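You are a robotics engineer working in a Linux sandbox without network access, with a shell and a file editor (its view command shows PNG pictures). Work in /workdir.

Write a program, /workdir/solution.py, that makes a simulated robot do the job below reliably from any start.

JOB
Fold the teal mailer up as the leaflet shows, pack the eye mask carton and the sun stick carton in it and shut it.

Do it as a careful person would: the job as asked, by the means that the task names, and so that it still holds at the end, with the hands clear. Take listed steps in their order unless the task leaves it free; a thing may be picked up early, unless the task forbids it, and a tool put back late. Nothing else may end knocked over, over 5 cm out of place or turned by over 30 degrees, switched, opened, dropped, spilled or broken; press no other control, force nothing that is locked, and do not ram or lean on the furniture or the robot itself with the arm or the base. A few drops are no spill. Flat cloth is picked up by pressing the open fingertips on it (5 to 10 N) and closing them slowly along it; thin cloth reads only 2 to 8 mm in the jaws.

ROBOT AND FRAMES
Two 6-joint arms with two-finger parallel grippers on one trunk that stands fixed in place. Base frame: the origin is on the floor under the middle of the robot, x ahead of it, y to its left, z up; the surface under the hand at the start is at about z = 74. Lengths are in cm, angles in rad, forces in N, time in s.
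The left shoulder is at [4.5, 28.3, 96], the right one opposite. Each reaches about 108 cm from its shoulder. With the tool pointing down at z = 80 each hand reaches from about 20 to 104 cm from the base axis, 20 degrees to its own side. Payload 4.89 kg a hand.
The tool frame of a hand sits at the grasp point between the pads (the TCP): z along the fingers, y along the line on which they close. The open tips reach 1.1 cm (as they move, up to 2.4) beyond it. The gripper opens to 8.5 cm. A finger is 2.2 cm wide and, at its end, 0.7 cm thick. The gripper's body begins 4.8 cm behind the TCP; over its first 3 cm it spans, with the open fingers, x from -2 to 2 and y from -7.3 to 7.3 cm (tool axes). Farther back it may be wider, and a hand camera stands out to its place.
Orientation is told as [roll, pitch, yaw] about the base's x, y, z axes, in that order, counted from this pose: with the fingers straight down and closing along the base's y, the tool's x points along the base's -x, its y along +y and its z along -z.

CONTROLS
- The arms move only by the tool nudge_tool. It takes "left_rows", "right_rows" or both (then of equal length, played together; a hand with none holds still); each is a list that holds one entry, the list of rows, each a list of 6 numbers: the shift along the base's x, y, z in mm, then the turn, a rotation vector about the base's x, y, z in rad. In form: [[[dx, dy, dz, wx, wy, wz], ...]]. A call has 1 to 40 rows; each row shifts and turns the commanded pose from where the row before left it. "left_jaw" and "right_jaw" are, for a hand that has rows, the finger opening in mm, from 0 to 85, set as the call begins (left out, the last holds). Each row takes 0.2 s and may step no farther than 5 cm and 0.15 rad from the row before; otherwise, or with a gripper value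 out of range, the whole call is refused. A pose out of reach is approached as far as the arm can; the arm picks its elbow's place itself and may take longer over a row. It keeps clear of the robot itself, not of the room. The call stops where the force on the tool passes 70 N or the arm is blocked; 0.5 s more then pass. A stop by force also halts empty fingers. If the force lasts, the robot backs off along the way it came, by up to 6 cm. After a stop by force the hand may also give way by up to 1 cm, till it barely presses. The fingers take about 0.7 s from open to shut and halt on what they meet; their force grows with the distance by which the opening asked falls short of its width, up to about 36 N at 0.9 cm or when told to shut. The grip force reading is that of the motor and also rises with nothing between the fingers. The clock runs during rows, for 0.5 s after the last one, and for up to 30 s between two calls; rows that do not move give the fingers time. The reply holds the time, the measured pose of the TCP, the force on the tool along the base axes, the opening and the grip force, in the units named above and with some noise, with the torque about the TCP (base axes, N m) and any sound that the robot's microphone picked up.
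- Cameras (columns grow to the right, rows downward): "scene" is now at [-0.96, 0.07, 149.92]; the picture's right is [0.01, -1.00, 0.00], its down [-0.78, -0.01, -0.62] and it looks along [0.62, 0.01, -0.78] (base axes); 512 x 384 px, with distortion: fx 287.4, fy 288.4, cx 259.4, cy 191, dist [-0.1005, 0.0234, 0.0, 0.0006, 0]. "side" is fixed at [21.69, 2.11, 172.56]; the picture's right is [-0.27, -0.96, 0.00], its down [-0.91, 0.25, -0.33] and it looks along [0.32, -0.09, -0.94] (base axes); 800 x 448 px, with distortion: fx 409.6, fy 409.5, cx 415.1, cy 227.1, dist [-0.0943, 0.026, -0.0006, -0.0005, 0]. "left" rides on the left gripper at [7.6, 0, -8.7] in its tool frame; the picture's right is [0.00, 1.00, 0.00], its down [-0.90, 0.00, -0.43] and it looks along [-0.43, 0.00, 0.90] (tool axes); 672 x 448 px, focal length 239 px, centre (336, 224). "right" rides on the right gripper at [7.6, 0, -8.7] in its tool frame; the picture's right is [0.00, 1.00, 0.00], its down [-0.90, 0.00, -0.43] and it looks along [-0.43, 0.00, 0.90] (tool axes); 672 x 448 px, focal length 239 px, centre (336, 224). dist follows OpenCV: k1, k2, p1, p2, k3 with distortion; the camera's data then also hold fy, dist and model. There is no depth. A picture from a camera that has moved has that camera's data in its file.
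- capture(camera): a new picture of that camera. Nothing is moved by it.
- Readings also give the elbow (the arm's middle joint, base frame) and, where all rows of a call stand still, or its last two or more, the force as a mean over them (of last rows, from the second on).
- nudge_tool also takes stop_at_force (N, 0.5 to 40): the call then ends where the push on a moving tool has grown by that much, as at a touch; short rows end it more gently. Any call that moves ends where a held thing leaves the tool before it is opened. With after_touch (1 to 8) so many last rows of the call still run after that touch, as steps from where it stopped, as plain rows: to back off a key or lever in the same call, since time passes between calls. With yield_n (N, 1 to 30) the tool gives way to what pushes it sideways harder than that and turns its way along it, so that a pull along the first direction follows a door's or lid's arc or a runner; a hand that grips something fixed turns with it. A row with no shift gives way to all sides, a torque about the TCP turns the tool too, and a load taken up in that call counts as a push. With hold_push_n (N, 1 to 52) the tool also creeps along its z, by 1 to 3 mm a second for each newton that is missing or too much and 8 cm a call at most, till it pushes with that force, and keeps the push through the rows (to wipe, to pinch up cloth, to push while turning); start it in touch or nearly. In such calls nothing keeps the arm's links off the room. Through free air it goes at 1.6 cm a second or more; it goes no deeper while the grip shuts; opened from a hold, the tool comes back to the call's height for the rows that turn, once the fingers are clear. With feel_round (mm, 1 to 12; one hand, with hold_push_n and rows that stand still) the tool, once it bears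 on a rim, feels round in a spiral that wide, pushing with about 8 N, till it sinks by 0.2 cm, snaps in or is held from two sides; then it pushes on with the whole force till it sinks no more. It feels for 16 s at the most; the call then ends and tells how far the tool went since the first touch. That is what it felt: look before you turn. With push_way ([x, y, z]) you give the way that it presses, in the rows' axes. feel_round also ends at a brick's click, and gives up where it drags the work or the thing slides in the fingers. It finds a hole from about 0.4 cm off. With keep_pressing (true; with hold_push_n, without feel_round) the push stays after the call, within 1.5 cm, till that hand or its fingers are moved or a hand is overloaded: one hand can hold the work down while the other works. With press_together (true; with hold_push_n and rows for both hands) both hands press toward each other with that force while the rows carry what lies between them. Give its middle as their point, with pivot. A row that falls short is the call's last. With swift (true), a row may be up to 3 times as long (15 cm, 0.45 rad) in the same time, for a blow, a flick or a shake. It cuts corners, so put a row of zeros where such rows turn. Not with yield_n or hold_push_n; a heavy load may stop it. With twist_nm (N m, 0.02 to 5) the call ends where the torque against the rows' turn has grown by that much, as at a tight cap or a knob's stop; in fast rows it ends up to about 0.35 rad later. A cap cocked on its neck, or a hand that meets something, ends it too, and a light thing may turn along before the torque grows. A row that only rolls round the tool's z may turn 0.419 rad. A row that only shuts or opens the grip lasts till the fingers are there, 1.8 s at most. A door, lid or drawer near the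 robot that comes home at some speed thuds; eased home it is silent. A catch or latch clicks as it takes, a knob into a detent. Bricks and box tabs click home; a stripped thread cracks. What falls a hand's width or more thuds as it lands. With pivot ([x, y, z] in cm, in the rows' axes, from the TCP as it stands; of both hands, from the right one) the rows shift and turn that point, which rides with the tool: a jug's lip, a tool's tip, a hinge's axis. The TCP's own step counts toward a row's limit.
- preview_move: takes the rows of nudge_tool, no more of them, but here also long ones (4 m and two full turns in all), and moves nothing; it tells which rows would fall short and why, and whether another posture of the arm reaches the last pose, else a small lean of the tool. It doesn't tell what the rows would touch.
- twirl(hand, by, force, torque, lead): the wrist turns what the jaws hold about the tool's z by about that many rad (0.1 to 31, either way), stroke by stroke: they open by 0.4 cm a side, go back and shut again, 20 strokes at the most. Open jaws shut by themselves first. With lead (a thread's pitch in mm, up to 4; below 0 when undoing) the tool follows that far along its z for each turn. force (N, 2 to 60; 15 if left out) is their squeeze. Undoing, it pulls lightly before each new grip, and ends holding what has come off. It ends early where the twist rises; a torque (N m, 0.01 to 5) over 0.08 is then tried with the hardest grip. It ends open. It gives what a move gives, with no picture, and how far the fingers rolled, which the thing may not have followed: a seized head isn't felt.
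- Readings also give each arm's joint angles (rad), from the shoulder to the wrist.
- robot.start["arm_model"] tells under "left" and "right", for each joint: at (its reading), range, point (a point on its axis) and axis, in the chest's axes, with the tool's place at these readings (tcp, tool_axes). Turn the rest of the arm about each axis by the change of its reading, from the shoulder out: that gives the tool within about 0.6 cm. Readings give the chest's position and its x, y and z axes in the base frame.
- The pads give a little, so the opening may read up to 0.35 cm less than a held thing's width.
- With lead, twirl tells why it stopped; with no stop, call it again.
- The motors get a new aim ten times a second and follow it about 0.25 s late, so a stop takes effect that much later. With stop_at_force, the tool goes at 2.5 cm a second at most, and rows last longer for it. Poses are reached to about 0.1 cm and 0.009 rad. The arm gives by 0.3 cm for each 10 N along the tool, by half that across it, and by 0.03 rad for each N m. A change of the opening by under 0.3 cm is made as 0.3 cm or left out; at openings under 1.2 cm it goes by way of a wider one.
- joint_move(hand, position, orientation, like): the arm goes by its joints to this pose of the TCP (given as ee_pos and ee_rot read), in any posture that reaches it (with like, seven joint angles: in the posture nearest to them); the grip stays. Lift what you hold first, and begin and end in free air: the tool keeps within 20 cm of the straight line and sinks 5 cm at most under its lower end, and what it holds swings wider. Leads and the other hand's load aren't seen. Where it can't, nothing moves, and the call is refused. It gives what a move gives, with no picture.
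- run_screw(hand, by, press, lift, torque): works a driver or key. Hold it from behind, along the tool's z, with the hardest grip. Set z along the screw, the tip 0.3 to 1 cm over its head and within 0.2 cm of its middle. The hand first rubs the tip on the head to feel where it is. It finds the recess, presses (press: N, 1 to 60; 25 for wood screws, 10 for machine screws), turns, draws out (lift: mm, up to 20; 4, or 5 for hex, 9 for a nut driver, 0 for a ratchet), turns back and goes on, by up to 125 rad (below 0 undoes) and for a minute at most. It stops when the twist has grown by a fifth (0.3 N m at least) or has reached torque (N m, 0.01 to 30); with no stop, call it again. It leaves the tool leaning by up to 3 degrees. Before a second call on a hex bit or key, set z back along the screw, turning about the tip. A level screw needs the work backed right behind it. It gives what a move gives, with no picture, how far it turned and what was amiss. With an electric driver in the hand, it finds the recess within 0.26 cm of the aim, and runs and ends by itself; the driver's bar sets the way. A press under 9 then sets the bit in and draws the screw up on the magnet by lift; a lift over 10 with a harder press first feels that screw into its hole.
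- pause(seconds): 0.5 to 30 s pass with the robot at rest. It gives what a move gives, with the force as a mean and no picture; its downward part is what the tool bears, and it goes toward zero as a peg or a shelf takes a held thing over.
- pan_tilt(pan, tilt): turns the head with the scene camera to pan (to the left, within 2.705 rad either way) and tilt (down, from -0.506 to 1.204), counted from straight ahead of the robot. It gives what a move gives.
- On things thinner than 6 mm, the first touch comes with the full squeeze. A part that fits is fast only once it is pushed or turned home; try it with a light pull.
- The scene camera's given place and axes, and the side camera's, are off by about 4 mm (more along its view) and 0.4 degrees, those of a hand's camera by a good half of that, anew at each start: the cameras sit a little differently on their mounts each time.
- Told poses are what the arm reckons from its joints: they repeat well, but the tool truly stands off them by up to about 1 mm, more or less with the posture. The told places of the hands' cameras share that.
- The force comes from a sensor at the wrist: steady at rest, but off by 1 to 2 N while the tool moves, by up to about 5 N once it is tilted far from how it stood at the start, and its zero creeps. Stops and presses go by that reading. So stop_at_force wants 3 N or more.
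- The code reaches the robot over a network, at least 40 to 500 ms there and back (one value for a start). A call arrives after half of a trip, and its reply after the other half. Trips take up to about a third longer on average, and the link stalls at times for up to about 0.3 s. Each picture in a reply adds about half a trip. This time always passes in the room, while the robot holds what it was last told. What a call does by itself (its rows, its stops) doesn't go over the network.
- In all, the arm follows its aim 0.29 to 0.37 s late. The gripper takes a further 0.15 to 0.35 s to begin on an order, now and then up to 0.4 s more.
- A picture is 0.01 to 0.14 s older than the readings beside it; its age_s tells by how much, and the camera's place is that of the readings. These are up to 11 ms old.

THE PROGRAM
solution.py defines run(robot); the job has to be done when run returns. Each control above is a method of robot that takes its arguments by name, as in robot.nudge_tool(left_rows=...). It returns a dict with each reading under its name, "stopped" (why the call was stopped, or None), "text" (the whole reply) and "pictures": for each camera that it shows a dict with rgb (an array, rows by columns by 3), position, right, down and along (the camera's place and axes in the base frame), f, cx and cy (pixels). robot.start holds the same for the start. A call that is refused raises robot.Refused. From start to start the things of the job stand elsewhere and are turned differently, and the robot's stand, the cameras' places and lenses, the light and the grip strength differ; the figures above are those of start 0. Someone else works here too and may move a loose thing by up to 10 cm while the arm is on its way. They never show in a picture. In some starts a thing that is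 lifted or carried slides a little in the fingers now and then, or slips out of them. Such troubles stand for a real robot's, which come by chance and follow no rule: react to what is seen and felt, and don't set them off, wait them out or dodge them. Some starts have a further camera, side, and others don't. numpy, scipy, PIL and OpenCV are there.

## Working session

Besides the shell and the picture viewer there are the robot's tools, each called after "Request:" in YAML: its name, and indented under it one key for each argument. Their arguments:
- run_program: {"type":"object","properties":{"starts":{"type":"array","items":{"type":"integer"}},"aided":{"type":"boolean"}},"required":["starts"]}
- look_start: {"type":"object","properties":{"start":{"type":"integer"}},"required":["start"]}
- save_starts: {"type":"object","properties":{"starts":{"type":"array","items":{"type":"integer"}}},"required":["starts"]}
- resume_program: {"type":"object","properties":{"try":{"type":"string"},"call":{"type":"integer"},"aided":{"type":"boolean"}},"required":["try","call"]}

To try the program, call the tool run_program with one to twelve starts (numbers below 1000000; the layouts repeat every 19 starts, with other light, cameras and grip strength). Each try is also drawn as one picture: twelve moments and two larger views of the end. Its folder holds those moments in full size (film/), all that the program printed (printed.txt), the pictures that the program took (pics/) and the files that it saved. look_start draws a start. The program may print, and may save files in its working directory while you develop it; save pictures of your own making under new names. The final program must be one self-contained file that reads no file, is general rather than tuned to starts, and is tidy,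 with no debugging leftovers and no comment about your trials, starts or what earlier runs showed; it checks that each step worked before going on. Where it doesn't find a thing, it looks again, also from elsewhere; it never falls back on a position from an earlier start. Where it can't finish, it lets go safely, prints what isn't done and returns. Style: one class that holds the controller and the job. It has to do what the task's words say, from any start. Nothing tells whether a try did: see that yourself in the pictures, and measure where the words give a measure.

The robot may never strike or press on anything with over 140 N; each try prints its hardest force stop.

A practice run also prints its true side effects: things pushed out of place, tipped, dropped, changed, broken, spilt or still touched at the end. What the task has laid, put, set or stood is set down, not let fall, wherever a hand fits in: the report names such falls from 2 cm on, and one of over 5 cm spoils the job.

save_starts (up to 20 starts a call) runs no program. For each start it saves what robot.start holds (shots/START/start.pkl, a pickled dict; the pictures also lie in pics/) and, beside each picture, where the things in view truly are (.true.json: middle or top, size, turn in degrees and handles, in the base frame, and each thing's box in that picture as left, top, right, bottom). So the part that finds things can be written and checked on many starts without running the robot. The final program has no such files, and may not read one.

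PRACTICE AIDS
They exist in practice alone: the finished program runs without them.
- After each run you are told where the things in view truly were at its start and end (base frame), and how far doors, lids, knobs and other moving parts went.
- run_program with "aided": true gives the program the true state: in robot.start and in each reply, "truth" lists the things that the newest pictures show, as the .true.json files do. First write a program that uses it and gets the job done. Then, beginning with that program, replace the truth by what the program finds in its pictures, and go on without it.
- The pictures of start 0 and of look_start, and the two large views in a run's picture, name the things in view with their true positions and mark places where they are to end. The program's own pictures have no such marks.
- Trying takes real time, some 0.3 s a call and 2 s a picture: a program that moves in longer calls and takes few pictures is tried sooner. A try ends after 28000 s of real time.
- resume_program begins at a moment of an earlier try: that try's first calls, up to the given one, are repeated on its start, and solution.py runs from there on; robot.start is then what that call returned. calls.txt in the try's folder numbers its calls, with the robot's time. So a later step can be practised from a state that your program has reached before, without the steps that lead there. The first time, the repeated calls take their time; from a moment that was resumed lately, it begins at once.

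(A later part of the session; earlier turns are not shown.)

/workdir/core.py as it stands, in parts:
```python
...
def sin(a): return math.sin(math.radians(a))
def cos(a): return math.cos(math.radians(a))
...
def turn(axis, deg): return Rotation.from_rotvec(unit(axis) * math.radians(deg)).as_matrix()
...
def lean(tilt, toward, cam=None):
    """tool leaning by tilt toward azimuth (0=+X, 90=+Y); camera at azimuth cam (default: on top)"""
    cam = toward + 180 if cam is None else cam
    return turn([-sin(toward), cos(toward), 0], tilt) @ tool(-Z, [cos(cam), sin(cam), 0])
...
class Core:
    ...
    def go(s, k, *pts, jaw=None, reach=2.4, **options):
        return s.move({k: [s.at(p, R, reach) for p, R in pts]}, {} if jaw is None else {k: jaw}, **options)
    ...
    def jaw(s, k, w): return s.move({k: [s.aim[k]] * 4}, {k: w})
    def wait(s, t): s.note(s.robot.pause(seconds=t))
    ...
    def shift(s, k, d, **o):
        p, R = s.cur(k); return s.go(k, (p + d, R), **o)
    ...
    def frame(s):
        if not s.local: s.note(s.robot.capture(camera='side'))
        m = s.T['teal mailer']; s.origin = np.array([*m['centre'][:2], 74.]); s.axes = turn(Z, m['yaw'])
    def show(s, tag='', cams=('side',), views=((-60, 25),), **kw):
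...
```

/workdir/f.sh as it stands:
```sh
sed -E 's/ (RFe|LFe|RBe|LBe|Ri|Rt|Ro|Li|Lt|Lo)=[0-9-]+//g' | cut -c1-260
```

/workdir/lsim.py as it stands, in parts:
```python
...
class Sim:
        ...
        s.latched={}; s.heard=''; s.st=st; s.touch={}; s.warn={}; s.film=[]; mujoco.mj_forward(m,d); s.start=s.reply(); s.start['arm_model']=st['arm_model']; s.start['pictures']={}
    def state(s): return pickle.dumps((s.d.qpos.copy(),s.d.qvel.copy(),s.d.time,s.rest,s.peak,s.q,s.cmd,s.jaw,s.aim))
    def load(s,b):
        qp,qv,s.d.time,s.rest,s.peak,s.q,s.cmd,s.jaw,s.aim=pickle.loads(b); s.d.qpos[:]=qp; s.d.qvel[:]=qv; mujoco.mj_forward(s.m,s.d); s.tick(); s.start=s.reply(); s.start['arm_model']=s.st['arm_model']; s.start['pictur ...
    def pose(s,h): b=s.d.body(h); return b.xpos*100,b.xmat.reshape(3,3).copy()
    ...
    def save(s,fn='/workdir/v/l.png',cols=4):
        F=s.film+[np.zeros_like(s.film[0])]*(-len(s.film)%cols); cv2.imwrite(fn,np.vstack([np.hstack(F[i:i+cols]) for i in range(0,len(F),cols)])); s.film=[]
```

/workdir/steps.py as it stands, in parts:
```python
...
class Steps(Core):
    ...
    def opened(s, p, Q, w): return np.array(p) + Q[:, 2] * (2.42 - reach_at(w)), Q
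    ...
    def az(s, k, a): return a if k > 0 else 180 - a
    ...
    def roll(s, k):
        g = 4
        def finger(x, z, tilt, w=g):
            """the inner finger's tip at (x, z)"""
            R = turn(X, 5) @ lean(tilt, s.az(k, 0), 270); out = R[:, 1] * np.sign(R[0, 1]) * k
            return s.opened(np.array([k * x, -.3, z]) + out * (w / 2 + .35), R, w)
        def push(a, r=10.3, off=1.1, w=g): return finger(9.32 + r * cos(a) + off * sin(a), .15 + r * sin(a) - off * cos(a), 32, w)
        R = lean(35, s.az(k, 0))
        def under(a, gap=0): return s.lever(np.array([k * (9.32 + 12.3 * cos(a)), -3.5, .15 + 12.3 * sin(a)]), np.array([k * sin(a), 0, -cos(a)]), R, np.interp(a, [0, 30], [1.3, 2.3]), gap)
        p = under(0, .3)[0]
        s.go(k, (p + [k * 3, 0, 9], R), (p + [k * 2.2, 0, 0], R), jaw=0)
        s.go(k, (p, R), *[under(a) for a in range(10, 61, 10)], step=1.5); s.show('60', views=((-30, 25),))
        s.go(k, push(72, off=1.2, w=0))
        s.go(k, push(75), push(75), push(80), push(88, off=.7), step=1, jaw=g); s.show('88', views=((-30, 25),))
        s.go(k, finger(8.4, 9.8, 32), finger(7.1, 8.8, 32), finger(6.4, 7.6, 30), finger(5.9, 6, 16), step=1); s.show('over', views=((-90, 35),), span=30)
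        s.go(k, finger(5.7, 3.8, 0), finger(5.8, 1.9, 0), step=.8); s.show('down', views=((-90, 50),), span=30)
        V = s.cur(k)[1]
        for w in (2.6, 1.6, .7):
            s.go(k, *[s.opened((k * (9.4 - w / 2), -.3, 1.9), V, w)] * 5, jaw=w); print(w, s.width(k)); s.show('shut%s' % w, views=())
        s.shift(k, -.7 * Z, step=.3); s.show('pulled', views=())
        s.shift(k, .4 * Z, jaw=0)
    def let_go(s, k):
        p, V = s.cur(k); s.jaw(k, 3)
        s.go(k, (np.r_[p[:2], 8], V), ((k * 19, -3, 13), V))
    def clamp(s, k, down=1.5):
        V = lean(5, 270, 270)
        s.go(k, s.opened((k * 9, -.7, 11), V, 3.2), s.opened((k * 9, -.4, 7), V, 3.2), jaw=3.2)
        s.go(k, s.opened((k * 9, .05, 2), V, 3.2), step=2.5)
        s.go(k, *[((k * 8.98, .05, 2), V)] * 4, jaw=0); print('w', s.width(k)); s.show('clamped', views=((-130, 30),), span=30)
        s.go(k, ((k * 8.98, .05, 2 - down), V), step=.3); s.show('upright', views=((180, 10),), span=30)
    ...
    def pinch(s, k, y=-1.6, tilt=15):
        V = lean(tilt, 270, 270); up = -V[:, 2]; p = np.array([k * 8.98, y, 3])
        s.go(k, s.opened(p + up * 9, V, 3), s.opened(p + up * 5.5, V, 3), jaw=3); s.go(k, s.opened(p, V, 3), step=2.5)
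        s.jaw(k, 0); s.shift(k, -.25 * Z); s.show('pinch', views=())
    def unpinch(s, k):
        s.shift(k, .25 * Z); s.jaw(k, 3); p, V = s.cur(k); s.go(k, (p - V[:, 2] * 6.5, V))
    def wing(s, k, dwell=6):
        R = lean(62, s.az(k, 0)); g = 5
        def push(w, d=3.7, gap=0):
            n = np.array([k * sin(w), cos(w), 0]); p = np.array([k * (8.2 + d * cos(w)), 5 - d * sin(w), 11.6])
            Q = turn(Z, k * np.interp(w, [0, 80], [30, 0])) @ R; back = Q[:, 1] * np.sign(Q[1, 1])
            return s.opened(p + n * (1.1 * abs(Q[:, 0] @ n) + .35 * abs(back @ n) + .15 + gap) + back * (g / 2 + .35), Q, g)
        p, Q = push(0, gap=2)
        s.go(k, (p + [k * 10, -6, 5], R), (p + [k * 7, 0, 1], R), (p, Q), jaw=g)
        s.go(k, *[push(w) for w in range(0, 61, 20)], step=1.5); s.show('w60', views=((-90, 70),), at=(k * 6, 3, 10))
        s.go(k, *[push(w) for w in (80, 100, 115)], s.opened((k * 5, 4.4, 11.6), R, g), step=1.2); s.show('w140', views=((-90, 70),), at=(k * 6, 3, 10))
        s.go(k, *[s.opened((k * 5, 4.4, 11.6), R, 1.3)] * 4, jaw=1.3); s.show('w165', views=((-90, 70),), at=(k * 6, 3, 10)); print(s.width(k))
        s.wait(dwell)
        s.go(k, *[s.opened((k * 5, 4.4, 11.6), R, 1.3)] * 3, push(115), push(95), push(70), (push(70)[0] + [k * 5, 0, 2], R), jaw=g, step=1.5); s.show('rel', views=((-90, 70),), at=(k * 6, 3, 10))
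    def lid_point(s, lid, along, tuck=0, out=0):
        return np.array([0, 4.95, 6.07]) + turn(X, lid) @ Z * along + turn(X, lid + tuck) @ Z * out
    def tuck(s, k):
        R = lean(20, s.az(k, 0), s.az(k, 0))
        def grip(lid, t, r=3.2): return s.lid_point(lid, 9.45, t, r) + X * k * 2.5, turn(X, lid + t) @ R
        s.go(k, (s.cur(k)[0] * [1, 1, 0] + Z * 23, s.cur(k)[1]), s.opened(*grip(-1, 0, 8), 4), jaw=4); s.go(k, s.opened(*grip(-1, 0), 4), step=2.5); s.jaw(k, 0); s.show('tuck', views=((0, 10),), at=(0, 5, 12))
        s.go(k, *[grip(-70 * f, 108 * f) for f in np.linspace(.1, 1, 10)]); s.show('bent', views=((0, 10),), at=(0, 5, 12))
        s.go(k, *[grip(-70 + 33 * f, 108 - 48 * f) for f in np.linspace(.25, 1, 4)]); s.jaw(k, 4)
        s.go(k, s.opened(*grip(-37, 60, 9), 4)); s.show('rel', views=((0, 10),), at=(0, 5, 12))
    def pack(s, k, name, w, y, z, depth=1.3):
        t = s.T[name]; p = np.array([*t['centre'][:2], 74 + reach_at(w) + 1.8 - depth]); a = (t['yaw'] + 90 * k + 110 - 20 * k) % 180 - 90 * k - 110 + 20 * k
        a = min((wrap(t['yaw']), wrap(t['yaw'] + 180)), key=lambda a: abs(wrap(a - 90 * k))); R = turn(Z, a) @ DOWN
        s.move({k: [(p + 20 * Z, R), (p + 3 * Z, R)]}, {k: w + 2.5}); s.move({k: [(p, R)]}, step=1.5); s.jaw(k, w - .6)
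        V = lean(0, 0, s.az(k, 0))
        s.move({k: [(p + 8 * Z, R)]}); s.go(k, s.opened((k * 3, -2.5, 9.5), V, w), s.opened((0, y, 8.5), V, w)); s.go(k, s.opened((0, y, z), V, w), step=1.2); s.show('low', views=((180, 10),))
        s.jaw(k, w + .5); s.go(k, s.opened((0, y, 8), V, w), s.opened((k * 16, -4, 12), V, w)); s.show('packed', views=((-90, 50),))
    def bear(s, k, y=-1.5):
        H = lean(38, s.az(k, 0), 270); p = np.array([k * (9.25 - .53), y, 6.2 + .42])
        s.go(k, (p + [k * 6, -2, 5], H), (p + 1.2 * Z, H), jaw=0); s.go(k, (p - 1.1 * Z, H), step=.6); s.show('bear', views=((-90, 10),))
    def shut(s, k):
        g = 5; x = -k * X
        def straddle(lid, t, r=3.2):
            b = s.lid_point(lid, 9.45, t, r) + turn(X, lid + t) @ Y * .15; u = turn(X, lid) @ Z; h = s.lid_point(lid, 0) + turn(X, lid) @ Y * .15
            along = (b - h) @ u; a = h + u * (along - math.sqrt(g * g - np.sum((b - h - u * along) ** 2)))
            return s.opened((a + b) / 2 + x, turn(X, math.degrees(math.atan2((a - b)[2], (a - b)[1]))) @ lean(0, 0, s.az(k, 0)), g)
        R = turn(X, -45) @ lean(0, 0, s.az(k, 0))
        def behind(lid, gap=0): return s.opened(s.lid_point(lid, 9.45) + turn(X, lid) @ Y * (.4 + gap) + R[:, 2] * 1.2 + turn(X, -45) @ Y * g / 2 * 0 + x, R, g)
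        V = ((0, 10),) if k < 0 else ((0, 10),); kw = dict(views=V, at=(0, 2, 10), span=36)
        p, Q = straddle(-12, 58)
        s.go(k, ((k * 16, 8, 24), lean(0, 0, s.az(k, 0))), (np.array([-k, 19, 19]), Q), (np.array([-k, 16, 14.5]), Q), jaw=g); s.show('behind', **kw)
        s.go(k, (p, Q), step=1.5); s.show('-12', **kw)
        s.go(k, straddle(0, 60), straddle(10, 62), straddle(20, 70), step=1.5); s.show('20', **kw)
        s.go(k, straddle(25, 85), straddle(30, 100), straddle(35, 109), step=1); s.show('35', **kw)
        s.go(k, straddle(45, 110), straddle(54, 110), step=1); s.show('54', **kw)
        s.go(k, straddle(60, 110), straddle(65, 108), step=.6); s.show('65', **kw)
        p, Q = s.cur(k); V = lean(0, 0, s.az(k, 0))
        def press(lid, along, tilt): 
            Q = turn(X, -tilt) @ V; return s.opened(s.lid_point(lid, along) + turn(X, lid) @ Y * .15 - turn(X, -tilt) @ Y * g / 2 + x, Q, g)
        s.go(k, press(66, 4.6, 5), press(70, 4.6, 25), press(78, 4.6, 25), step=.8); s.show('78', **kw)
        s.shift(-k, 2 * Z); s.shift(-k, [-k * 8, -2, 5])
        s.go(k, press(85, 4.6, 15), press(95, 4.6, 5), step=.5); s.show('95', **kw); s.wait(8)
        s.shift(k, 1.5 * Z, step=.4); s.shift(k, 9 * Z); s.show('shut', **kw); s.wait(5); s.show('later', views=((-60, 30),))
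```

View /workdir/v/l.png

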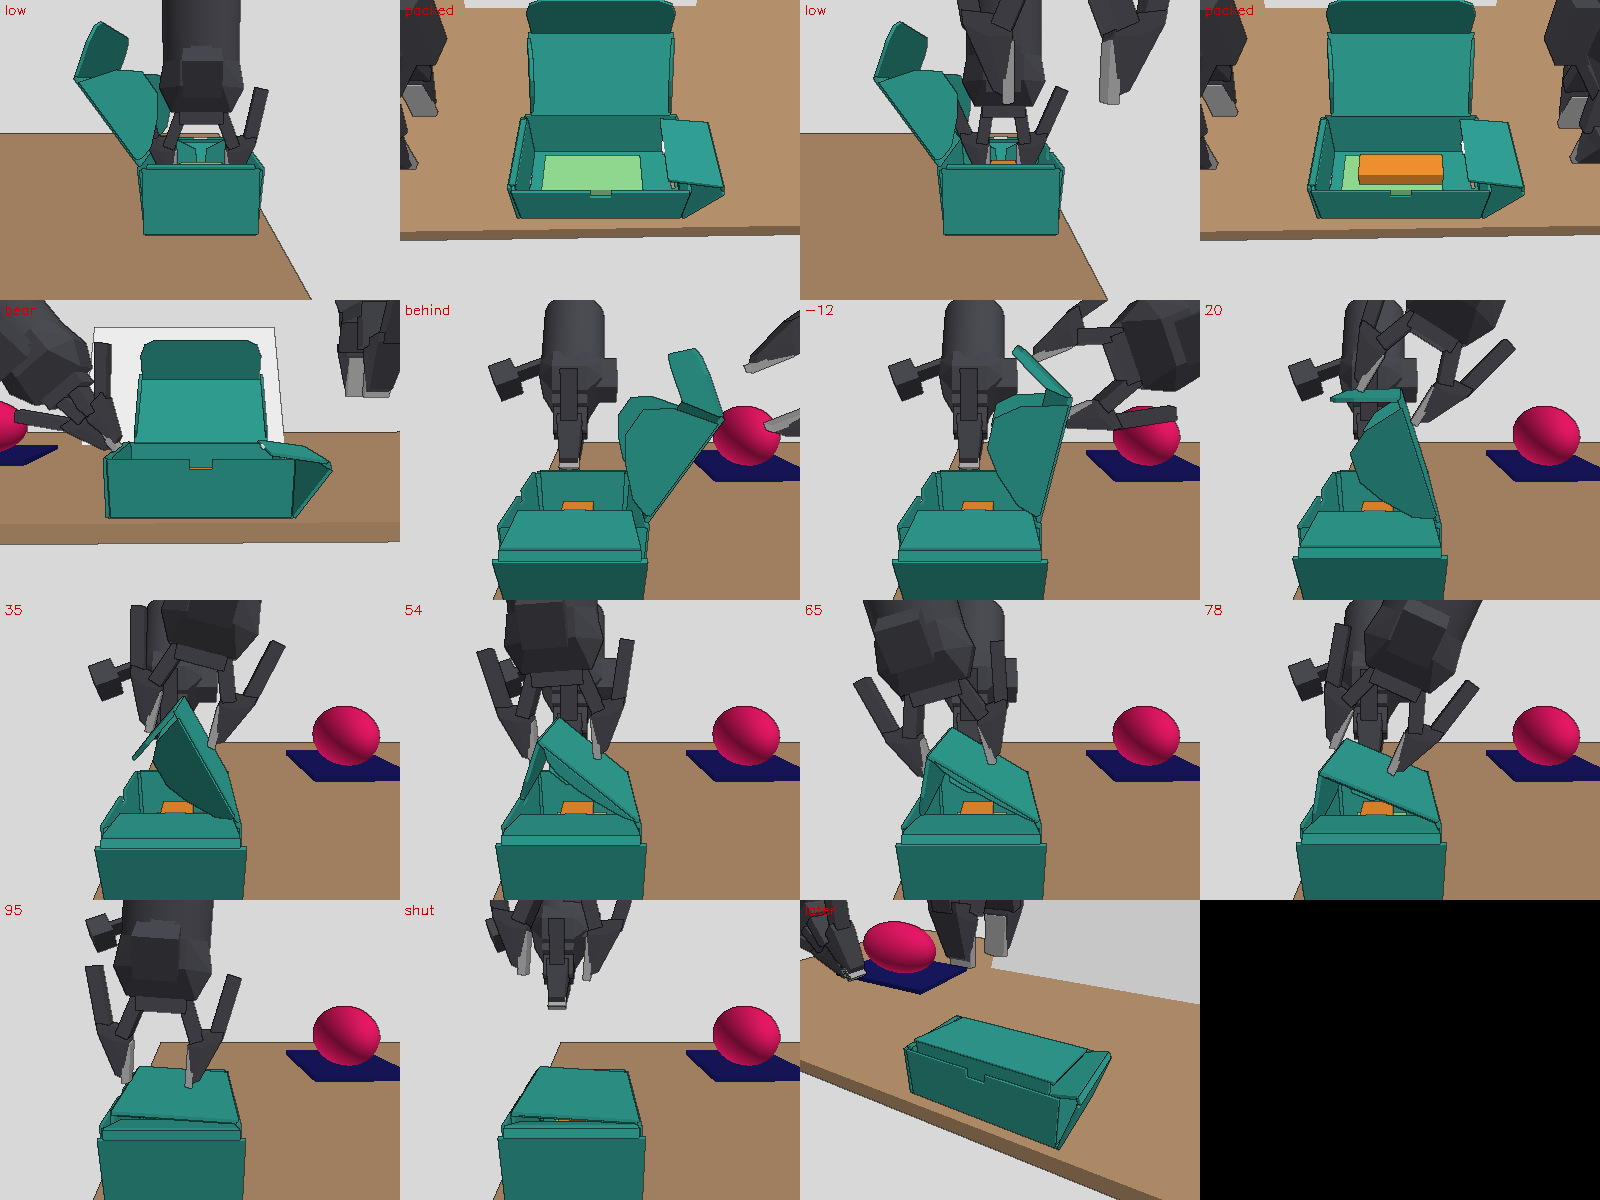

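```bash
cd /workdir; python - <<'E'
s=open('steps.py').read()
s=s.replace("        s.shift(k, .4 * Z, jaw=0)\n","""        s.jaw(k, 3); s.go(k, ((k * 9, -.8, 8), V)); s.go(k, *[((k * 9, -.8, 7.2), V)] * 2, jaw=0)
        s.go(k, ((k * 9, -.8, 5.75), V), step=.5); s.show('top', views=()); s.go(k, ((k * 9, -.8, 8), V))
""")
s=s.replace("s.go(k, s.opened(p + up * 9, V, 3), s.opened(p + up * 5.5, V, 3), jaw=3)","s.go(k, s.opened(p + up * 5.5, V, 3), s.opened(p + up * 5.5, V, 3), jaw=3)")
s=s.replace("s.go(k, (p - 1.1 * Z, H), step=.6)","s.go(k, (p - 1.5 * Z, H), step=.6)")
a=s.index("    def shut(s, k):")
s=s[:a]+'''    def shut(s, k):
        g = 4.2; x = -k * X; V = lean(0, 0, s.az(k, 0)); kw = dict(views=((0, 10),), at=(0, 2, 10), span=36)
        def outside(lid, along, tuck=0, out=0): return s.lid_point(lid, along, tuck, out) + turn(X, lid + tuck) @ Y * .15 + x
        def straddle(lid, t, r=3.2):
            b = outside(lid, 9.45, t, r); u = turn(X, lid) @ Z; h = outside(lid, 0)
            along = (b - h) @ u; a = h + u * (along - math.sqrt(g * g - np.sum((b - h - u * along) ** 2)))
            return s.opened((a + b) / 2, turn(X, math.degrees(math.atan2((a - b)[2], (a - b)[1]))) @ V, g)
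        def finger(p, tilt, side):
            Q = turn(X, -tilt) @ V; return s.opened(p + turn(X, -tilt) @ Y * side, Q, g)
        def behind(lid): return finger(outside(lid, 8), 20, g / 2 + .6)
        p, Q = behind(-45)
        s.go(k, ((k * 16, 8, 24), V), (p + [0, 1, 11], Q), (p + Y, Q), jaw=g); s.show('behind', **kw)
        s.go(k, *[behind(a) for a in range(-30, 51, 20)], step=2.5); s.show('50', **kw)
        p, Q = straddle(12, 58)
        s.go(k, behind(30), behind(10), behind(0), (behind(0)[0] + [0, 0, 4], Q), (p - Q[:, 2] * 3, Q), step=2.5); s.show('over', **kw)
        s.go(k, (p, Q), straddle(25, 62), straddle(33, 70), step=1.2); s.show('33', **kw)
        s.go(k, straddle(37, 85), straddle(41, 100), straddle(45, 109), step=.8); s.show('45', **kw)
        s.go(k, straddle(54, 110), step=.8); s.show('54', **kw)
        s.go(k, straddle(60, 110), straddle(65, 108), step=.6); s.show('65', **kw)
        def press(lid, along, tilt): return finger(outside(lid, along), tilt, -g / 2)
        s.go(k, press(66, 5.6, 0), press(70, 5.6, 22), press(78, 6, 22), step=.8); s.show('78', **kw)
        s.shift(-k, 2.5 * Z); s.shift(-k, [-k * 8, -2, 5])
        s.go(k, press(86, 7.5, 20), press(96, 8, 20), step=.5); s.show('95', **kw); s.wait(8)
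        s.shift(k, 1.5 * Z, step=.4); s.shift(k, 9 * Z); s.show('shut', **kw); s.wait(5); s.show('later', views=((-60, 30),))
    def sides(s):
        s.clamp(-1); s.roll(1); s.pinch(1); s.let_go(-1); s.roll(-1); s.shift(-1, [-8, 0, 3])
        s.shift(1, [0, 6, .2], step=1.5); s.origin = s.origin + s.axes @ Y * 6; s.shift(1, -.2 * Z); s.show('slid')
    def creases(s):
        s.wing(-1); s.go(-1, ((-13, -5, 13), lean(15, 270, 270))); s.pinch(-1); s.unpinch(1); s.shift(1, [8, 0, 3]); s.wing(1); s.tuck(1)
        s.go(1, ((22, 0, 25), lean(0, 0, 0)), ((25, -5, 18), lean(0, 0, 270))); s.unpinch(-1); s.shift(-1, [-8, 0, 4])
'''
open('steps.py','w').write(s)
s=open('lsim.py').read()
s=s.replace("s.rest,s.peak,s.q,s.cmd,s.jaw,s.aim))","s.rest,s.peak,s.q,s.cmd,s.jaw,s.aim,s.latched))").replace("s.jaw,s.aim=pickle.loads(b);","s.jaw,s.aim,*L=pickle.loads(b); s.latched=L[0] if L else {};")
open('lsim.py','w').write(s)
E
cat > t4.py <<'E'
from lsim import *; from steps import *
def load(fn):
    r=Sim(0,pose=(38+1.5,-2,-90),cartons=[(55,42,0),(55,-45,0)]); r.load(open(fn,'rb').read()); b=Steps(r); b.aim=dict(zip((-1,1),(r.cmd['left'],r.cmd['right']))); b.frame(); return r,b
if __name__=='__main__':
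    r,b=load('v/s_ears.pkl')
    b.shift(1,[8,0,6]); b.shift(-1,2*Z); b.shift(-1,[-3,-1,9]); b.sides(); b.creases(); b.frame()
    b.pack(-1,'eye mask carton',5.2,-.4,2.5); b.frame(); b.pack(1,'sun stick carton',3,-.3,2.7); b.frame()
    open('v/s_packed.pkl','wb').write(r.state()); r.save(cols=4)
E
cat > t5.py <<'E'
from t4 import *
r,b=load('v/s_packed.pkl')
b.bear(-1); b.shut(1); r.save(cols=4)
E
python t4.py | sh f.sh | grep -E "SOUND|top|slid|rel|bent|low|packed|!"; python t5.py | sh f.sh
```

```text
## 60 t131 (39.3 -1.9 74.2) -90.8/0 F=87 B=88 | LFe~l.apad:6.9 LFe~l.bpad:8.5 LBe~l.apad:10.1 LBe~l.bpad:11.0 Ri~r.apad:1.1 Ri~r.bpad:0.6 Ri~r.aknuck:1.8 Ri~r.bknuck:0.7 | !right joint2 0.12
SOUND ['heard: click']
## top t150 (39.3 -2.0 74.2) -90.7/0 F=88 B=89 | LFe~l.apad:4.7 LFe~l.bpad:4.8 LBe~l.apad:6.1 LBe~l.bpad:6.6 Rt~r.apad:8.1 Rt~r.bpad:8.1 | 
SOUND ['heard: click']
## top t183 (39.1 -1.9 74.2) -90.5/0 F=86 B=86 | Ro~r.bpad:13.3 Ri~r.apad:28.6 Lt~l.apad:8.2 Lt~l.bpad:8.2 | 
## slid t187 (44.9 -2.0 74.3) -90.7/2 F=86 B=86 | Ro~r.bpad:13.3 Ri~r.apad:24.7 Lt~l.apad:3.1 Lt~l.bpad:3.1 | 
## rel t207 (44.5 -2.0 74.2) -90.7/1 F=85 Lw=15 lid=7 B=91 | l.aknuck~lid:4.5 r.box~tuck:2.9 Lw~l.aknuck:5.6 Lw~l.acoupler:1.0 Ro~r.bpad:32.0 Ri~r.apad:33.1 Lw~l.apad:0.4 | 
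## rel t238 (44.2 -2.1 74.2) -90.7/0 F=86 Rw=13 Lw=13 lid=7 B=91 | Rw~r.bknuck:6.5 Rw~r.bcoupler:1.7 Lw~l.box:2.4 Lo~l.apad:31.0 Li~l.bpad:33.4 lid~r.bknuck:3.6 l.box~tuck:2.3 Rw~r.bpad:0.3 | 
## bent t250 (44.0 -2.1 74.2) -90.9/0 F=85 Rw=13 Lw=13 lid=12 B=91 | Lo~l.apad:12.7 Li~l.bpad:25.4 r.acoupler~tuck:1.0 lid~r.acoupler:1.1 | 
## rel t253 (44.0 -2.1 74.2) -90.7/0 F=85 Rw=13 Lw=13 lid=7 B=91 | lid~r.acoupler:1.0 Lo~l.apad:13.1 Li~l.bpad:22.4 r.acoupler~tuck:0.8 | 
## low t272 (38.9 -14.3 74.2) -60.1/0 F=85 Rw=13 Lw=15 lid=7 B=90 | Lo~l.apad:13.1 Li~l.bpad:23.5 eye mask carton~l.apad:8.6 eye mask carton~l.bpad:8.6 Lw~l.bknuck:1.7 | 
## packed t275 (38.9 -14.3 74.2) -60.0/0 F=85 Rw=12 Lw=15 lid=7 B=90 | eye mask carton~l.apad:1.1 eye mask carton~l.bpad:1.1 | 
## low t286 (37.3 -11.7 74.5) -21.4/4 F=84 Rw=12 Lw=15 lid=6 B=85 | r.apad~sun stick carton:23.1 r.bpad~sun stick carton:17.9 r.bcoupler~tuck:1.1 lid~r.bcoupler:2.4 r.box~tuck:0.2 | 
## packed t289 (37.3 -12.2 74.2) -23.8/0 F=85 Rw=12 Lw=15 lid=6 B=85 | r.bpad~sun stick carton:0.4 F~r.aknuck:0.2 | 
## bear t296 (35.1 -12.7 73.2) -31.2/18 F=85 Rw=12 Lw=14 lid=7 B=85 | Lw~l.bknuck:0.3 l.box~tuck:1.3 l.body~tuck:0.0 | 
## behind t299 (35.1 -12.7 73.2) -31.2/18 F=85 Rw=12 Lw=14 lid=6 B=85 | l.box~tuck:0.2 | 
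## 50 t302 (30.8 -6.7 57.1) -104.4/25 F=85 Rw=12 Lw=14 lid=5 B=85 | l.box~tuck:1.1 l.body~tuck:0.1 lid~r.aknuck:0.2 l.bcoupler~tuck:0.5 | 
## over t304 (3.6 43.8 -3416.2) 124.4/94 F=85 Rw=12 Lw=14 lid=5 B=85 |  | 
## 33 t306 (-22.2 85.6 -11071.3) 121.5/129 F=85 Rw=12 Lw=14 lid=6 B=85 |  | 
## 45 t308 (-39.9 116.5 -20442.4) -132.4/69 F=85 Rw=12 Lw=14 lid=6 B=85 |  | 
## 54 t309 (-50.0 131.8 -26543.4) 135.6/123 F=85 Rw=12 Lw=14 lid=6 B=85 |  | 
## 65 t310 (-65.8 161.1 -36771.2) 108.6/108 F=85 Rw=12 Lw=14 lid=6 B=85 |  | 
## 78 t313 (-94.4 207.7 -61088.8) 130.8/153 F=85 Rw=12 Lw=14 lid=6 B=85 |  | 
## 95 t316 (-137.9 281.3 -108339.2) 149.1/124 F=85 Rw=12 Lw=14 lid=6 B=85 |  | 
## shut t326 (-252.6 478.8 -308131.8) 141.7/132 F=85 Rw=12 Lw=14 lid=6 B=85 |  | 
## later t331 (-307.5 571.3 -443352.5) -49.3/13 F=85 Rw=12 Lw=14 lid=6 B=85 |  | 
```

```bash
cd /workdir; cat > t6.py <<'E'
from t4 import *
r,b=load('v/s_ears.pkl')
b.shift(1,[8,0,6]); b.shift(-1,2*Z); b.shift(-1,[-3,-1,9]); b.sides(); open('v/s_box.pkl','wb').write(r.state()); r.film=[]; print(b.origin,b.cur(-1)[0],b.cur(1)[0]); b.wing(-1); r.save()
E
python t6.py | sh f.sh | tail -7
```

```text
## slid t187 (44.9 -2.0 74.3) -90.7/2 F=86 B=86 | Ro~r.bpad:13.3 Ri~r.apad:24.7 Lt~l.apad:3.1 Lt~l.bpad:3.1 | 
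[45.25 -2.04 74.  ] [-17.   -6.8  11. ] [ 8.98 -1.59  2.7 ]
## w60 t195 (44.6 -2.1 74.4) -89.8/0 F=86 Lw=19 lid=14 B=91 | Ro~r.bpad:15.6 Ri~r.apad:30.9 Lw~l.aknuck:3.2 | 
## w140 t197 (43.5 -2.1 74.2) -84.4/1 F=86 tuck=-5 Lw=14 lid=21 B=91 | Lw~l.aknuck:15.2 Ro~r.bpad:35.2 Ri~r.apad:29.6 Lw~l.apad:12.1 r.box~tuck:3.9 l.aknuck~lid:6.4 | 
## w165 t198 (44.4 -2.0 74.2) -89.2/1 F=86 tuck=-2 Lw=18 lid=20 B=91 | l.aknuck~lid:3.0 r.box~tuck:1.3 Lw~l.aknuck:4.3 Ro~r.bpad:30.9 Ri~r.apad:32.0 Lw~l.acoupler:0.9 | 
1.26
## rel t207 (44.5 -2.0 74.2) -90.7/1 F=85 Lw=15 lid=7 B=91 | l.aknuck~lid:4.5 r.box~tuck:2.9 Lw~l.aknuck:5.6 Lw~l.acoupler:1.0 Ro~r.bpad:32.0 Ri~r.apad:33.1 Lw~l.apad:0.4 | 
```

View /workdir/v/l.png

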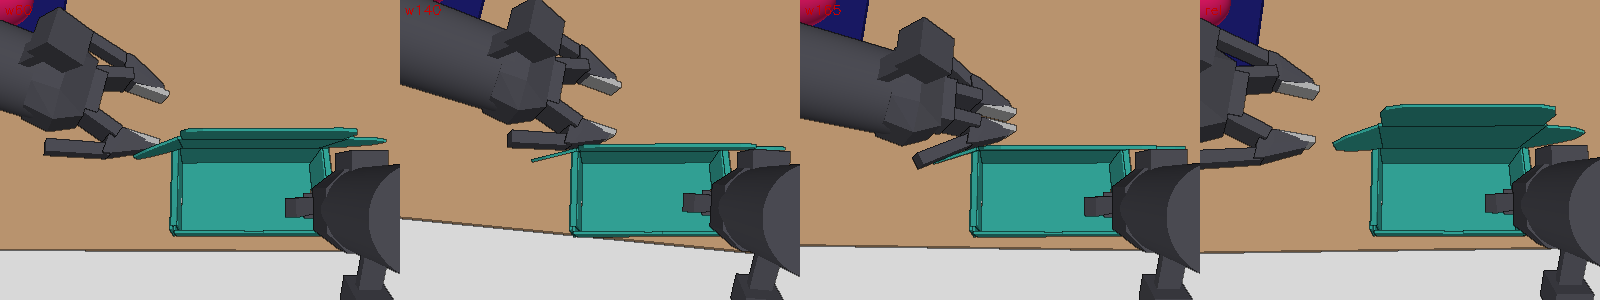

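```bash
cd /workdir; python - <<'E'
s=open('steps.py').read()
a=s.index("    def wing(s"); b=s.index("    def lid_point")
w=s[a:b].replace("11.6","9.3").replace("[0, 80], [30, 0]","[0, 80], [45, 0]").replace("d=3.7","d=3.6")
w=w.replace("p = np.array([k * (8.2 + d * cos(w)), 5 - d * sin(w), 9.3])","p = np.array([k * (8.2 + d * cos(w)), 5 - d * sin(w) - .3 * cos(w), 9.3])")
s=s[:a]+w+s[b:]
s=s.replace("s.shift(1, [0, 6, .2], step=1.5); s.origin = s.origin + s.axes @ Y * 6; s.shift(1, -.2 * Z)","s.shift(1, [0, 6, .1], step=1.5); s.origin = s.origin + s.axes @ Y * 6; s.shift(1, -.1 * Z)")
open('steps.py','w').write(s)
E
python t6.py | sh f.sh | tail -7;  python t4.py | sh f.sh | grep -E "SOUND|w60|w140|slid|rel|bent|low|packed|!"; python t5.py | sh f.sh
```

```text
## slid t187 (44.9 -2.0 74.3) -90.7/2 F=86 B=86 | Ro~r.bpad:13.8 Ri~r.apad:25.6 Lt~l.apad:3.1 Lt~l.bpad:3.1 | 
[45.25 -2.04 74.  ] [-17.   -6.8  11. ] [ 8.98 -1.59  2.7 ]
## w60 t196 (44.5 -2.1 74.4) -90.1/2 F=86 Lw=43 lid=8 B=91 | Ro~r.bpad:19.1 Ri~r.apad:30.8 Lw~l.apad:3.6 | 
## w140 t198 (44.8 -2.0 74.5) -91.2/3 F=86 Lw=114 lid=-5 B=85 | Lw~l.apad:3.4 Ro~r.bpad:14.1 Ri~r.apad:28.6 l.blink~lid:1.4 | 
## w165 t199 (44.7 -2.0 74.4) -90.7/3 F=86 Lw=165 lid=2 B=89 | l.blink~lid:8.0 Lw~l.apad:9.9 Ro~r.bpad:15.0 Ri~r.apad:26.6 l.bpad~lid:3.5 | 
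1.34
## rel t208 (44.5 -2.0 74.5) -90.7/4 F=86 Lw=103 B=85 | l.bpad~lid:2.1 Lw~l.apad:1.9 Ro~r.bpad:13.1 Ri~r.apad:27.9 | 
## 60 t131 (39.3 -1.9 74.2) -90.8/0 F=87 B=88 | LFe~l.apad:6.9 LFe~l.bpad:8.5 LBe~l.apad:10.1 LBe~l.bpad:11.0 Ri~r.apad:1.1 Ri~r.bpad:0.6 Ri~r.aknuck:1.8 Ri~r.bknuck:0.7 | !right joint2 0.12
SOUND ['heard: click']
SOUND ['heard: click']
## slid t187 (44.9 -2.0 74.3) -90.7/2 F=86 B=86 | Ro~r.bpad:13.8 Ri~r.apad:25.6 Lt~l.apad:3.1 Lt~l.bpad:3.1 | 
## w60 t196 (44.5 -2.1 74.4) -90.1/2 F=86 Lw=43 lid=8 B=91 | Ro~r.bpad:19.1 Ri~r.apad:30.8 Lw~l.apad:3.6 | 
## w140 t198 (44.8 -2.0 74.5) -91.2/3 F=86 Lw=114 lid=-5 B=85 | Lw~l.apad:3.4 Ro~r.bpad:14.1 Ri~r.apad:28.6 l.blink~lid:1.4 | 
## rel t208 (44.5 -2.0 74.5) -90.7/4 F=86 Lw=103 B=85 | l.bpad~lid:2.1 Lw~l.apad:1.9 Ro~r.bpad:13.1 Ri~r.apad:27.9 | 
## w60 t229 (44.1 -2.0 74.4) -91.2/3 F=85 Rw=54 Lw=103 lid=2 B=88 | Ro~r.bpad:10.8 Ri~r.apad:27.3 Lo~l.apad:15.1 Li~l.bpad:30.8 Rw~r.bpad:3.1 Lw~l.box:3.4 | 
## w140 t231 (44.5 -2.0 74.5) -90.2/3 F=86 Rw=120 Lw=103 lid=-5 B=85 | Rw~r.bpad:2.6 Lw~l.box:2.8 Lo~l.apad:13.6 Li~l.bpad:31.4 | 
## rel t241 (44.3 -2.1 74.4) -90.7/3 F=85 Rw=104 Lw=103 B=85 | lid~r.apad:1.9 Rw~r.bpad:1.9 Lo~l.apad:14.0 Li~l.bpad:26.1 | 
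## bent t252 (44.2 -2.1 74.6) -90.5/5 F=85 tuck=106 Rw=103 Lw=103 lid=-58 B=85 | r.apad~tuck:15.4 r.bpad~tuck:31.7 Lo~l.apad:14.2 Li~l.bpad:18.6 | 
## rel t256 (44.1 -2.1 74.5) -90.8/4 F=85 tuck=58 Rw=103 Lw=103 lid=-27 B=85 | r.apad~tuck:15.6 r.bpad~tuck:30.6 Lo~l.apad:13.4 Li~l.bpad:27.3 | 
## low t274 (43.4 -3.5 74.2) -92.1/0 F=85 tuck=57 Rw=103 Lw=104 lid=-28 B=85 | Lo~l.apad:12.6 Li~l.bpad:27.7 eye mask carton~l.apad:8.6 eye mask carton~l.bpad:8.6 F~l.bknuck:0.7 | 
## packed t277 (43.4 -3.4 74.2) -91.4/0 F=85 tuck=57 Rw=102 Lw=90 lid=-28 B=85 | F~l.bknuck:7.4 eye mask carton~l.apad:1.1 eye mask carton~l.bpad:1.1 l.aknuck~lid:7.2 Lw~l.aknuck:0.5 | 
## low t288 (43.4 -3.3 74.2) -90.9/0 F=85 tuck=56 Rw=104 Lw=90 lid=-28 B=85 | r.apad~sun stick carton:7.7 r.bpad~sun stick carton:7.7 | 
## packed t291 (43.4 -3.3 74.2) -90.9/0 F=85 tuck=56 Rw=104 Lw=90 lid=-28 B=85 | r.apad~sun stick carton:0.5 r.bpad~sun stick carton:0.7 | 
## bear t296 (43.4 -3.3 74.2) -90.9/0 F=85 tuck=56 Rw=104 Lw=90 lid=-28 B=85 | Lt~l.apad:10.0 Lt~l.bpad:7.7 | 
## behind t299 (43.4 -3.3 74.2) -90.9/0 F=86 tuck=56 Rw=104 Lw=90 lid=-28 B=86 | Lt~l.apad:9.3 Lt~l.bpad:7.7 | 
## 50 t301 (43.4 -3.3 74.2) -91.0/0 F=86 tuck=56 Rw=104 Lw=90 lid=48 B=91 | Lt~l.apad:9.3 Lt~l.bpad:7.7 r.aknuck~tuck:0.2 lid~r.aknuck:1.2 lid~r.apad:2.1 | 
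## over t304 (43.4 -3.3 74.2) -91.0/0 F=86 tuck=56 Rw=103 Lw=90 lid=20 B=91 | lid~r.apad:1.1 Lt~l.apad:9.2 Lt~l.bpad:7.7 | 
## 33 t306 (43.4 -3.3 74.2) -91.0/0 F=86 tuck=64 Rw=103 Lw=90 lid=35 B=91 | Lt~l.apad:9.2 Lt~l.bpad:7.6 r.apad~tuck:0.7 | 
## 45 t308 (43.4 -3.4 74.2) -90.9/0 F=86 tuck=100 Rw=103 Lw=90 lid=51 B=87 | r.apad~tuck:2.1 Lt~l.apad:9.2 Lt~l.bpad:7.6 | 
## 54 t309 (43.4 -3.4 74.2) -90.9/0 F=86 tuck=100 Rw=103 Lw=90 lid=61 B=87 | r.apad~tuck:2.1 Lt~l.apad:9.2 Lt~l.bpad:7.7 | 
## 65 t310 (43.4 -3.4 74.2) -90.8/0 F=86 tuck=99 Rw=103 Lw=91 lid=70 B=86 | r.apad~tuck:1.8 Lt~l.apad:9.3 Lt~l.bpad:7.7 lid~r.bpad:0.5 | 
## 78 t312 (43.4 -3.4 74.2) -90.8/0 F=85 tuck=98 Rw=103 Lw=91 lid=77 B=91 | lid~r.bpad:8.3 r.apad~tuck:1.4 Lt~l.apad:9.3 Lt~l.bpad:7.8 | 
## 95 t316 (43.2 -3.4 74.2) -90.7/0 F=85 tuck=87 Rw=103 Lw=91 lid=92 B=91 | lid~r.bpad:8.9 Lt~l.apad:6.7 Lt~l.bpad:5.3 | 
## shut t326 (43.2 -3.4 74.2) -90.7/0 F=85 tuck=87 Rw=103 Lw=91 lid=92 B=91 | lid~r.bpad:8.9 | 
## later t331 (43.2 -3.4 74.2) -90.7/0 F=85 tuck=87 Rw=103 Lw=91 lid=92 B=91 |  | 
```

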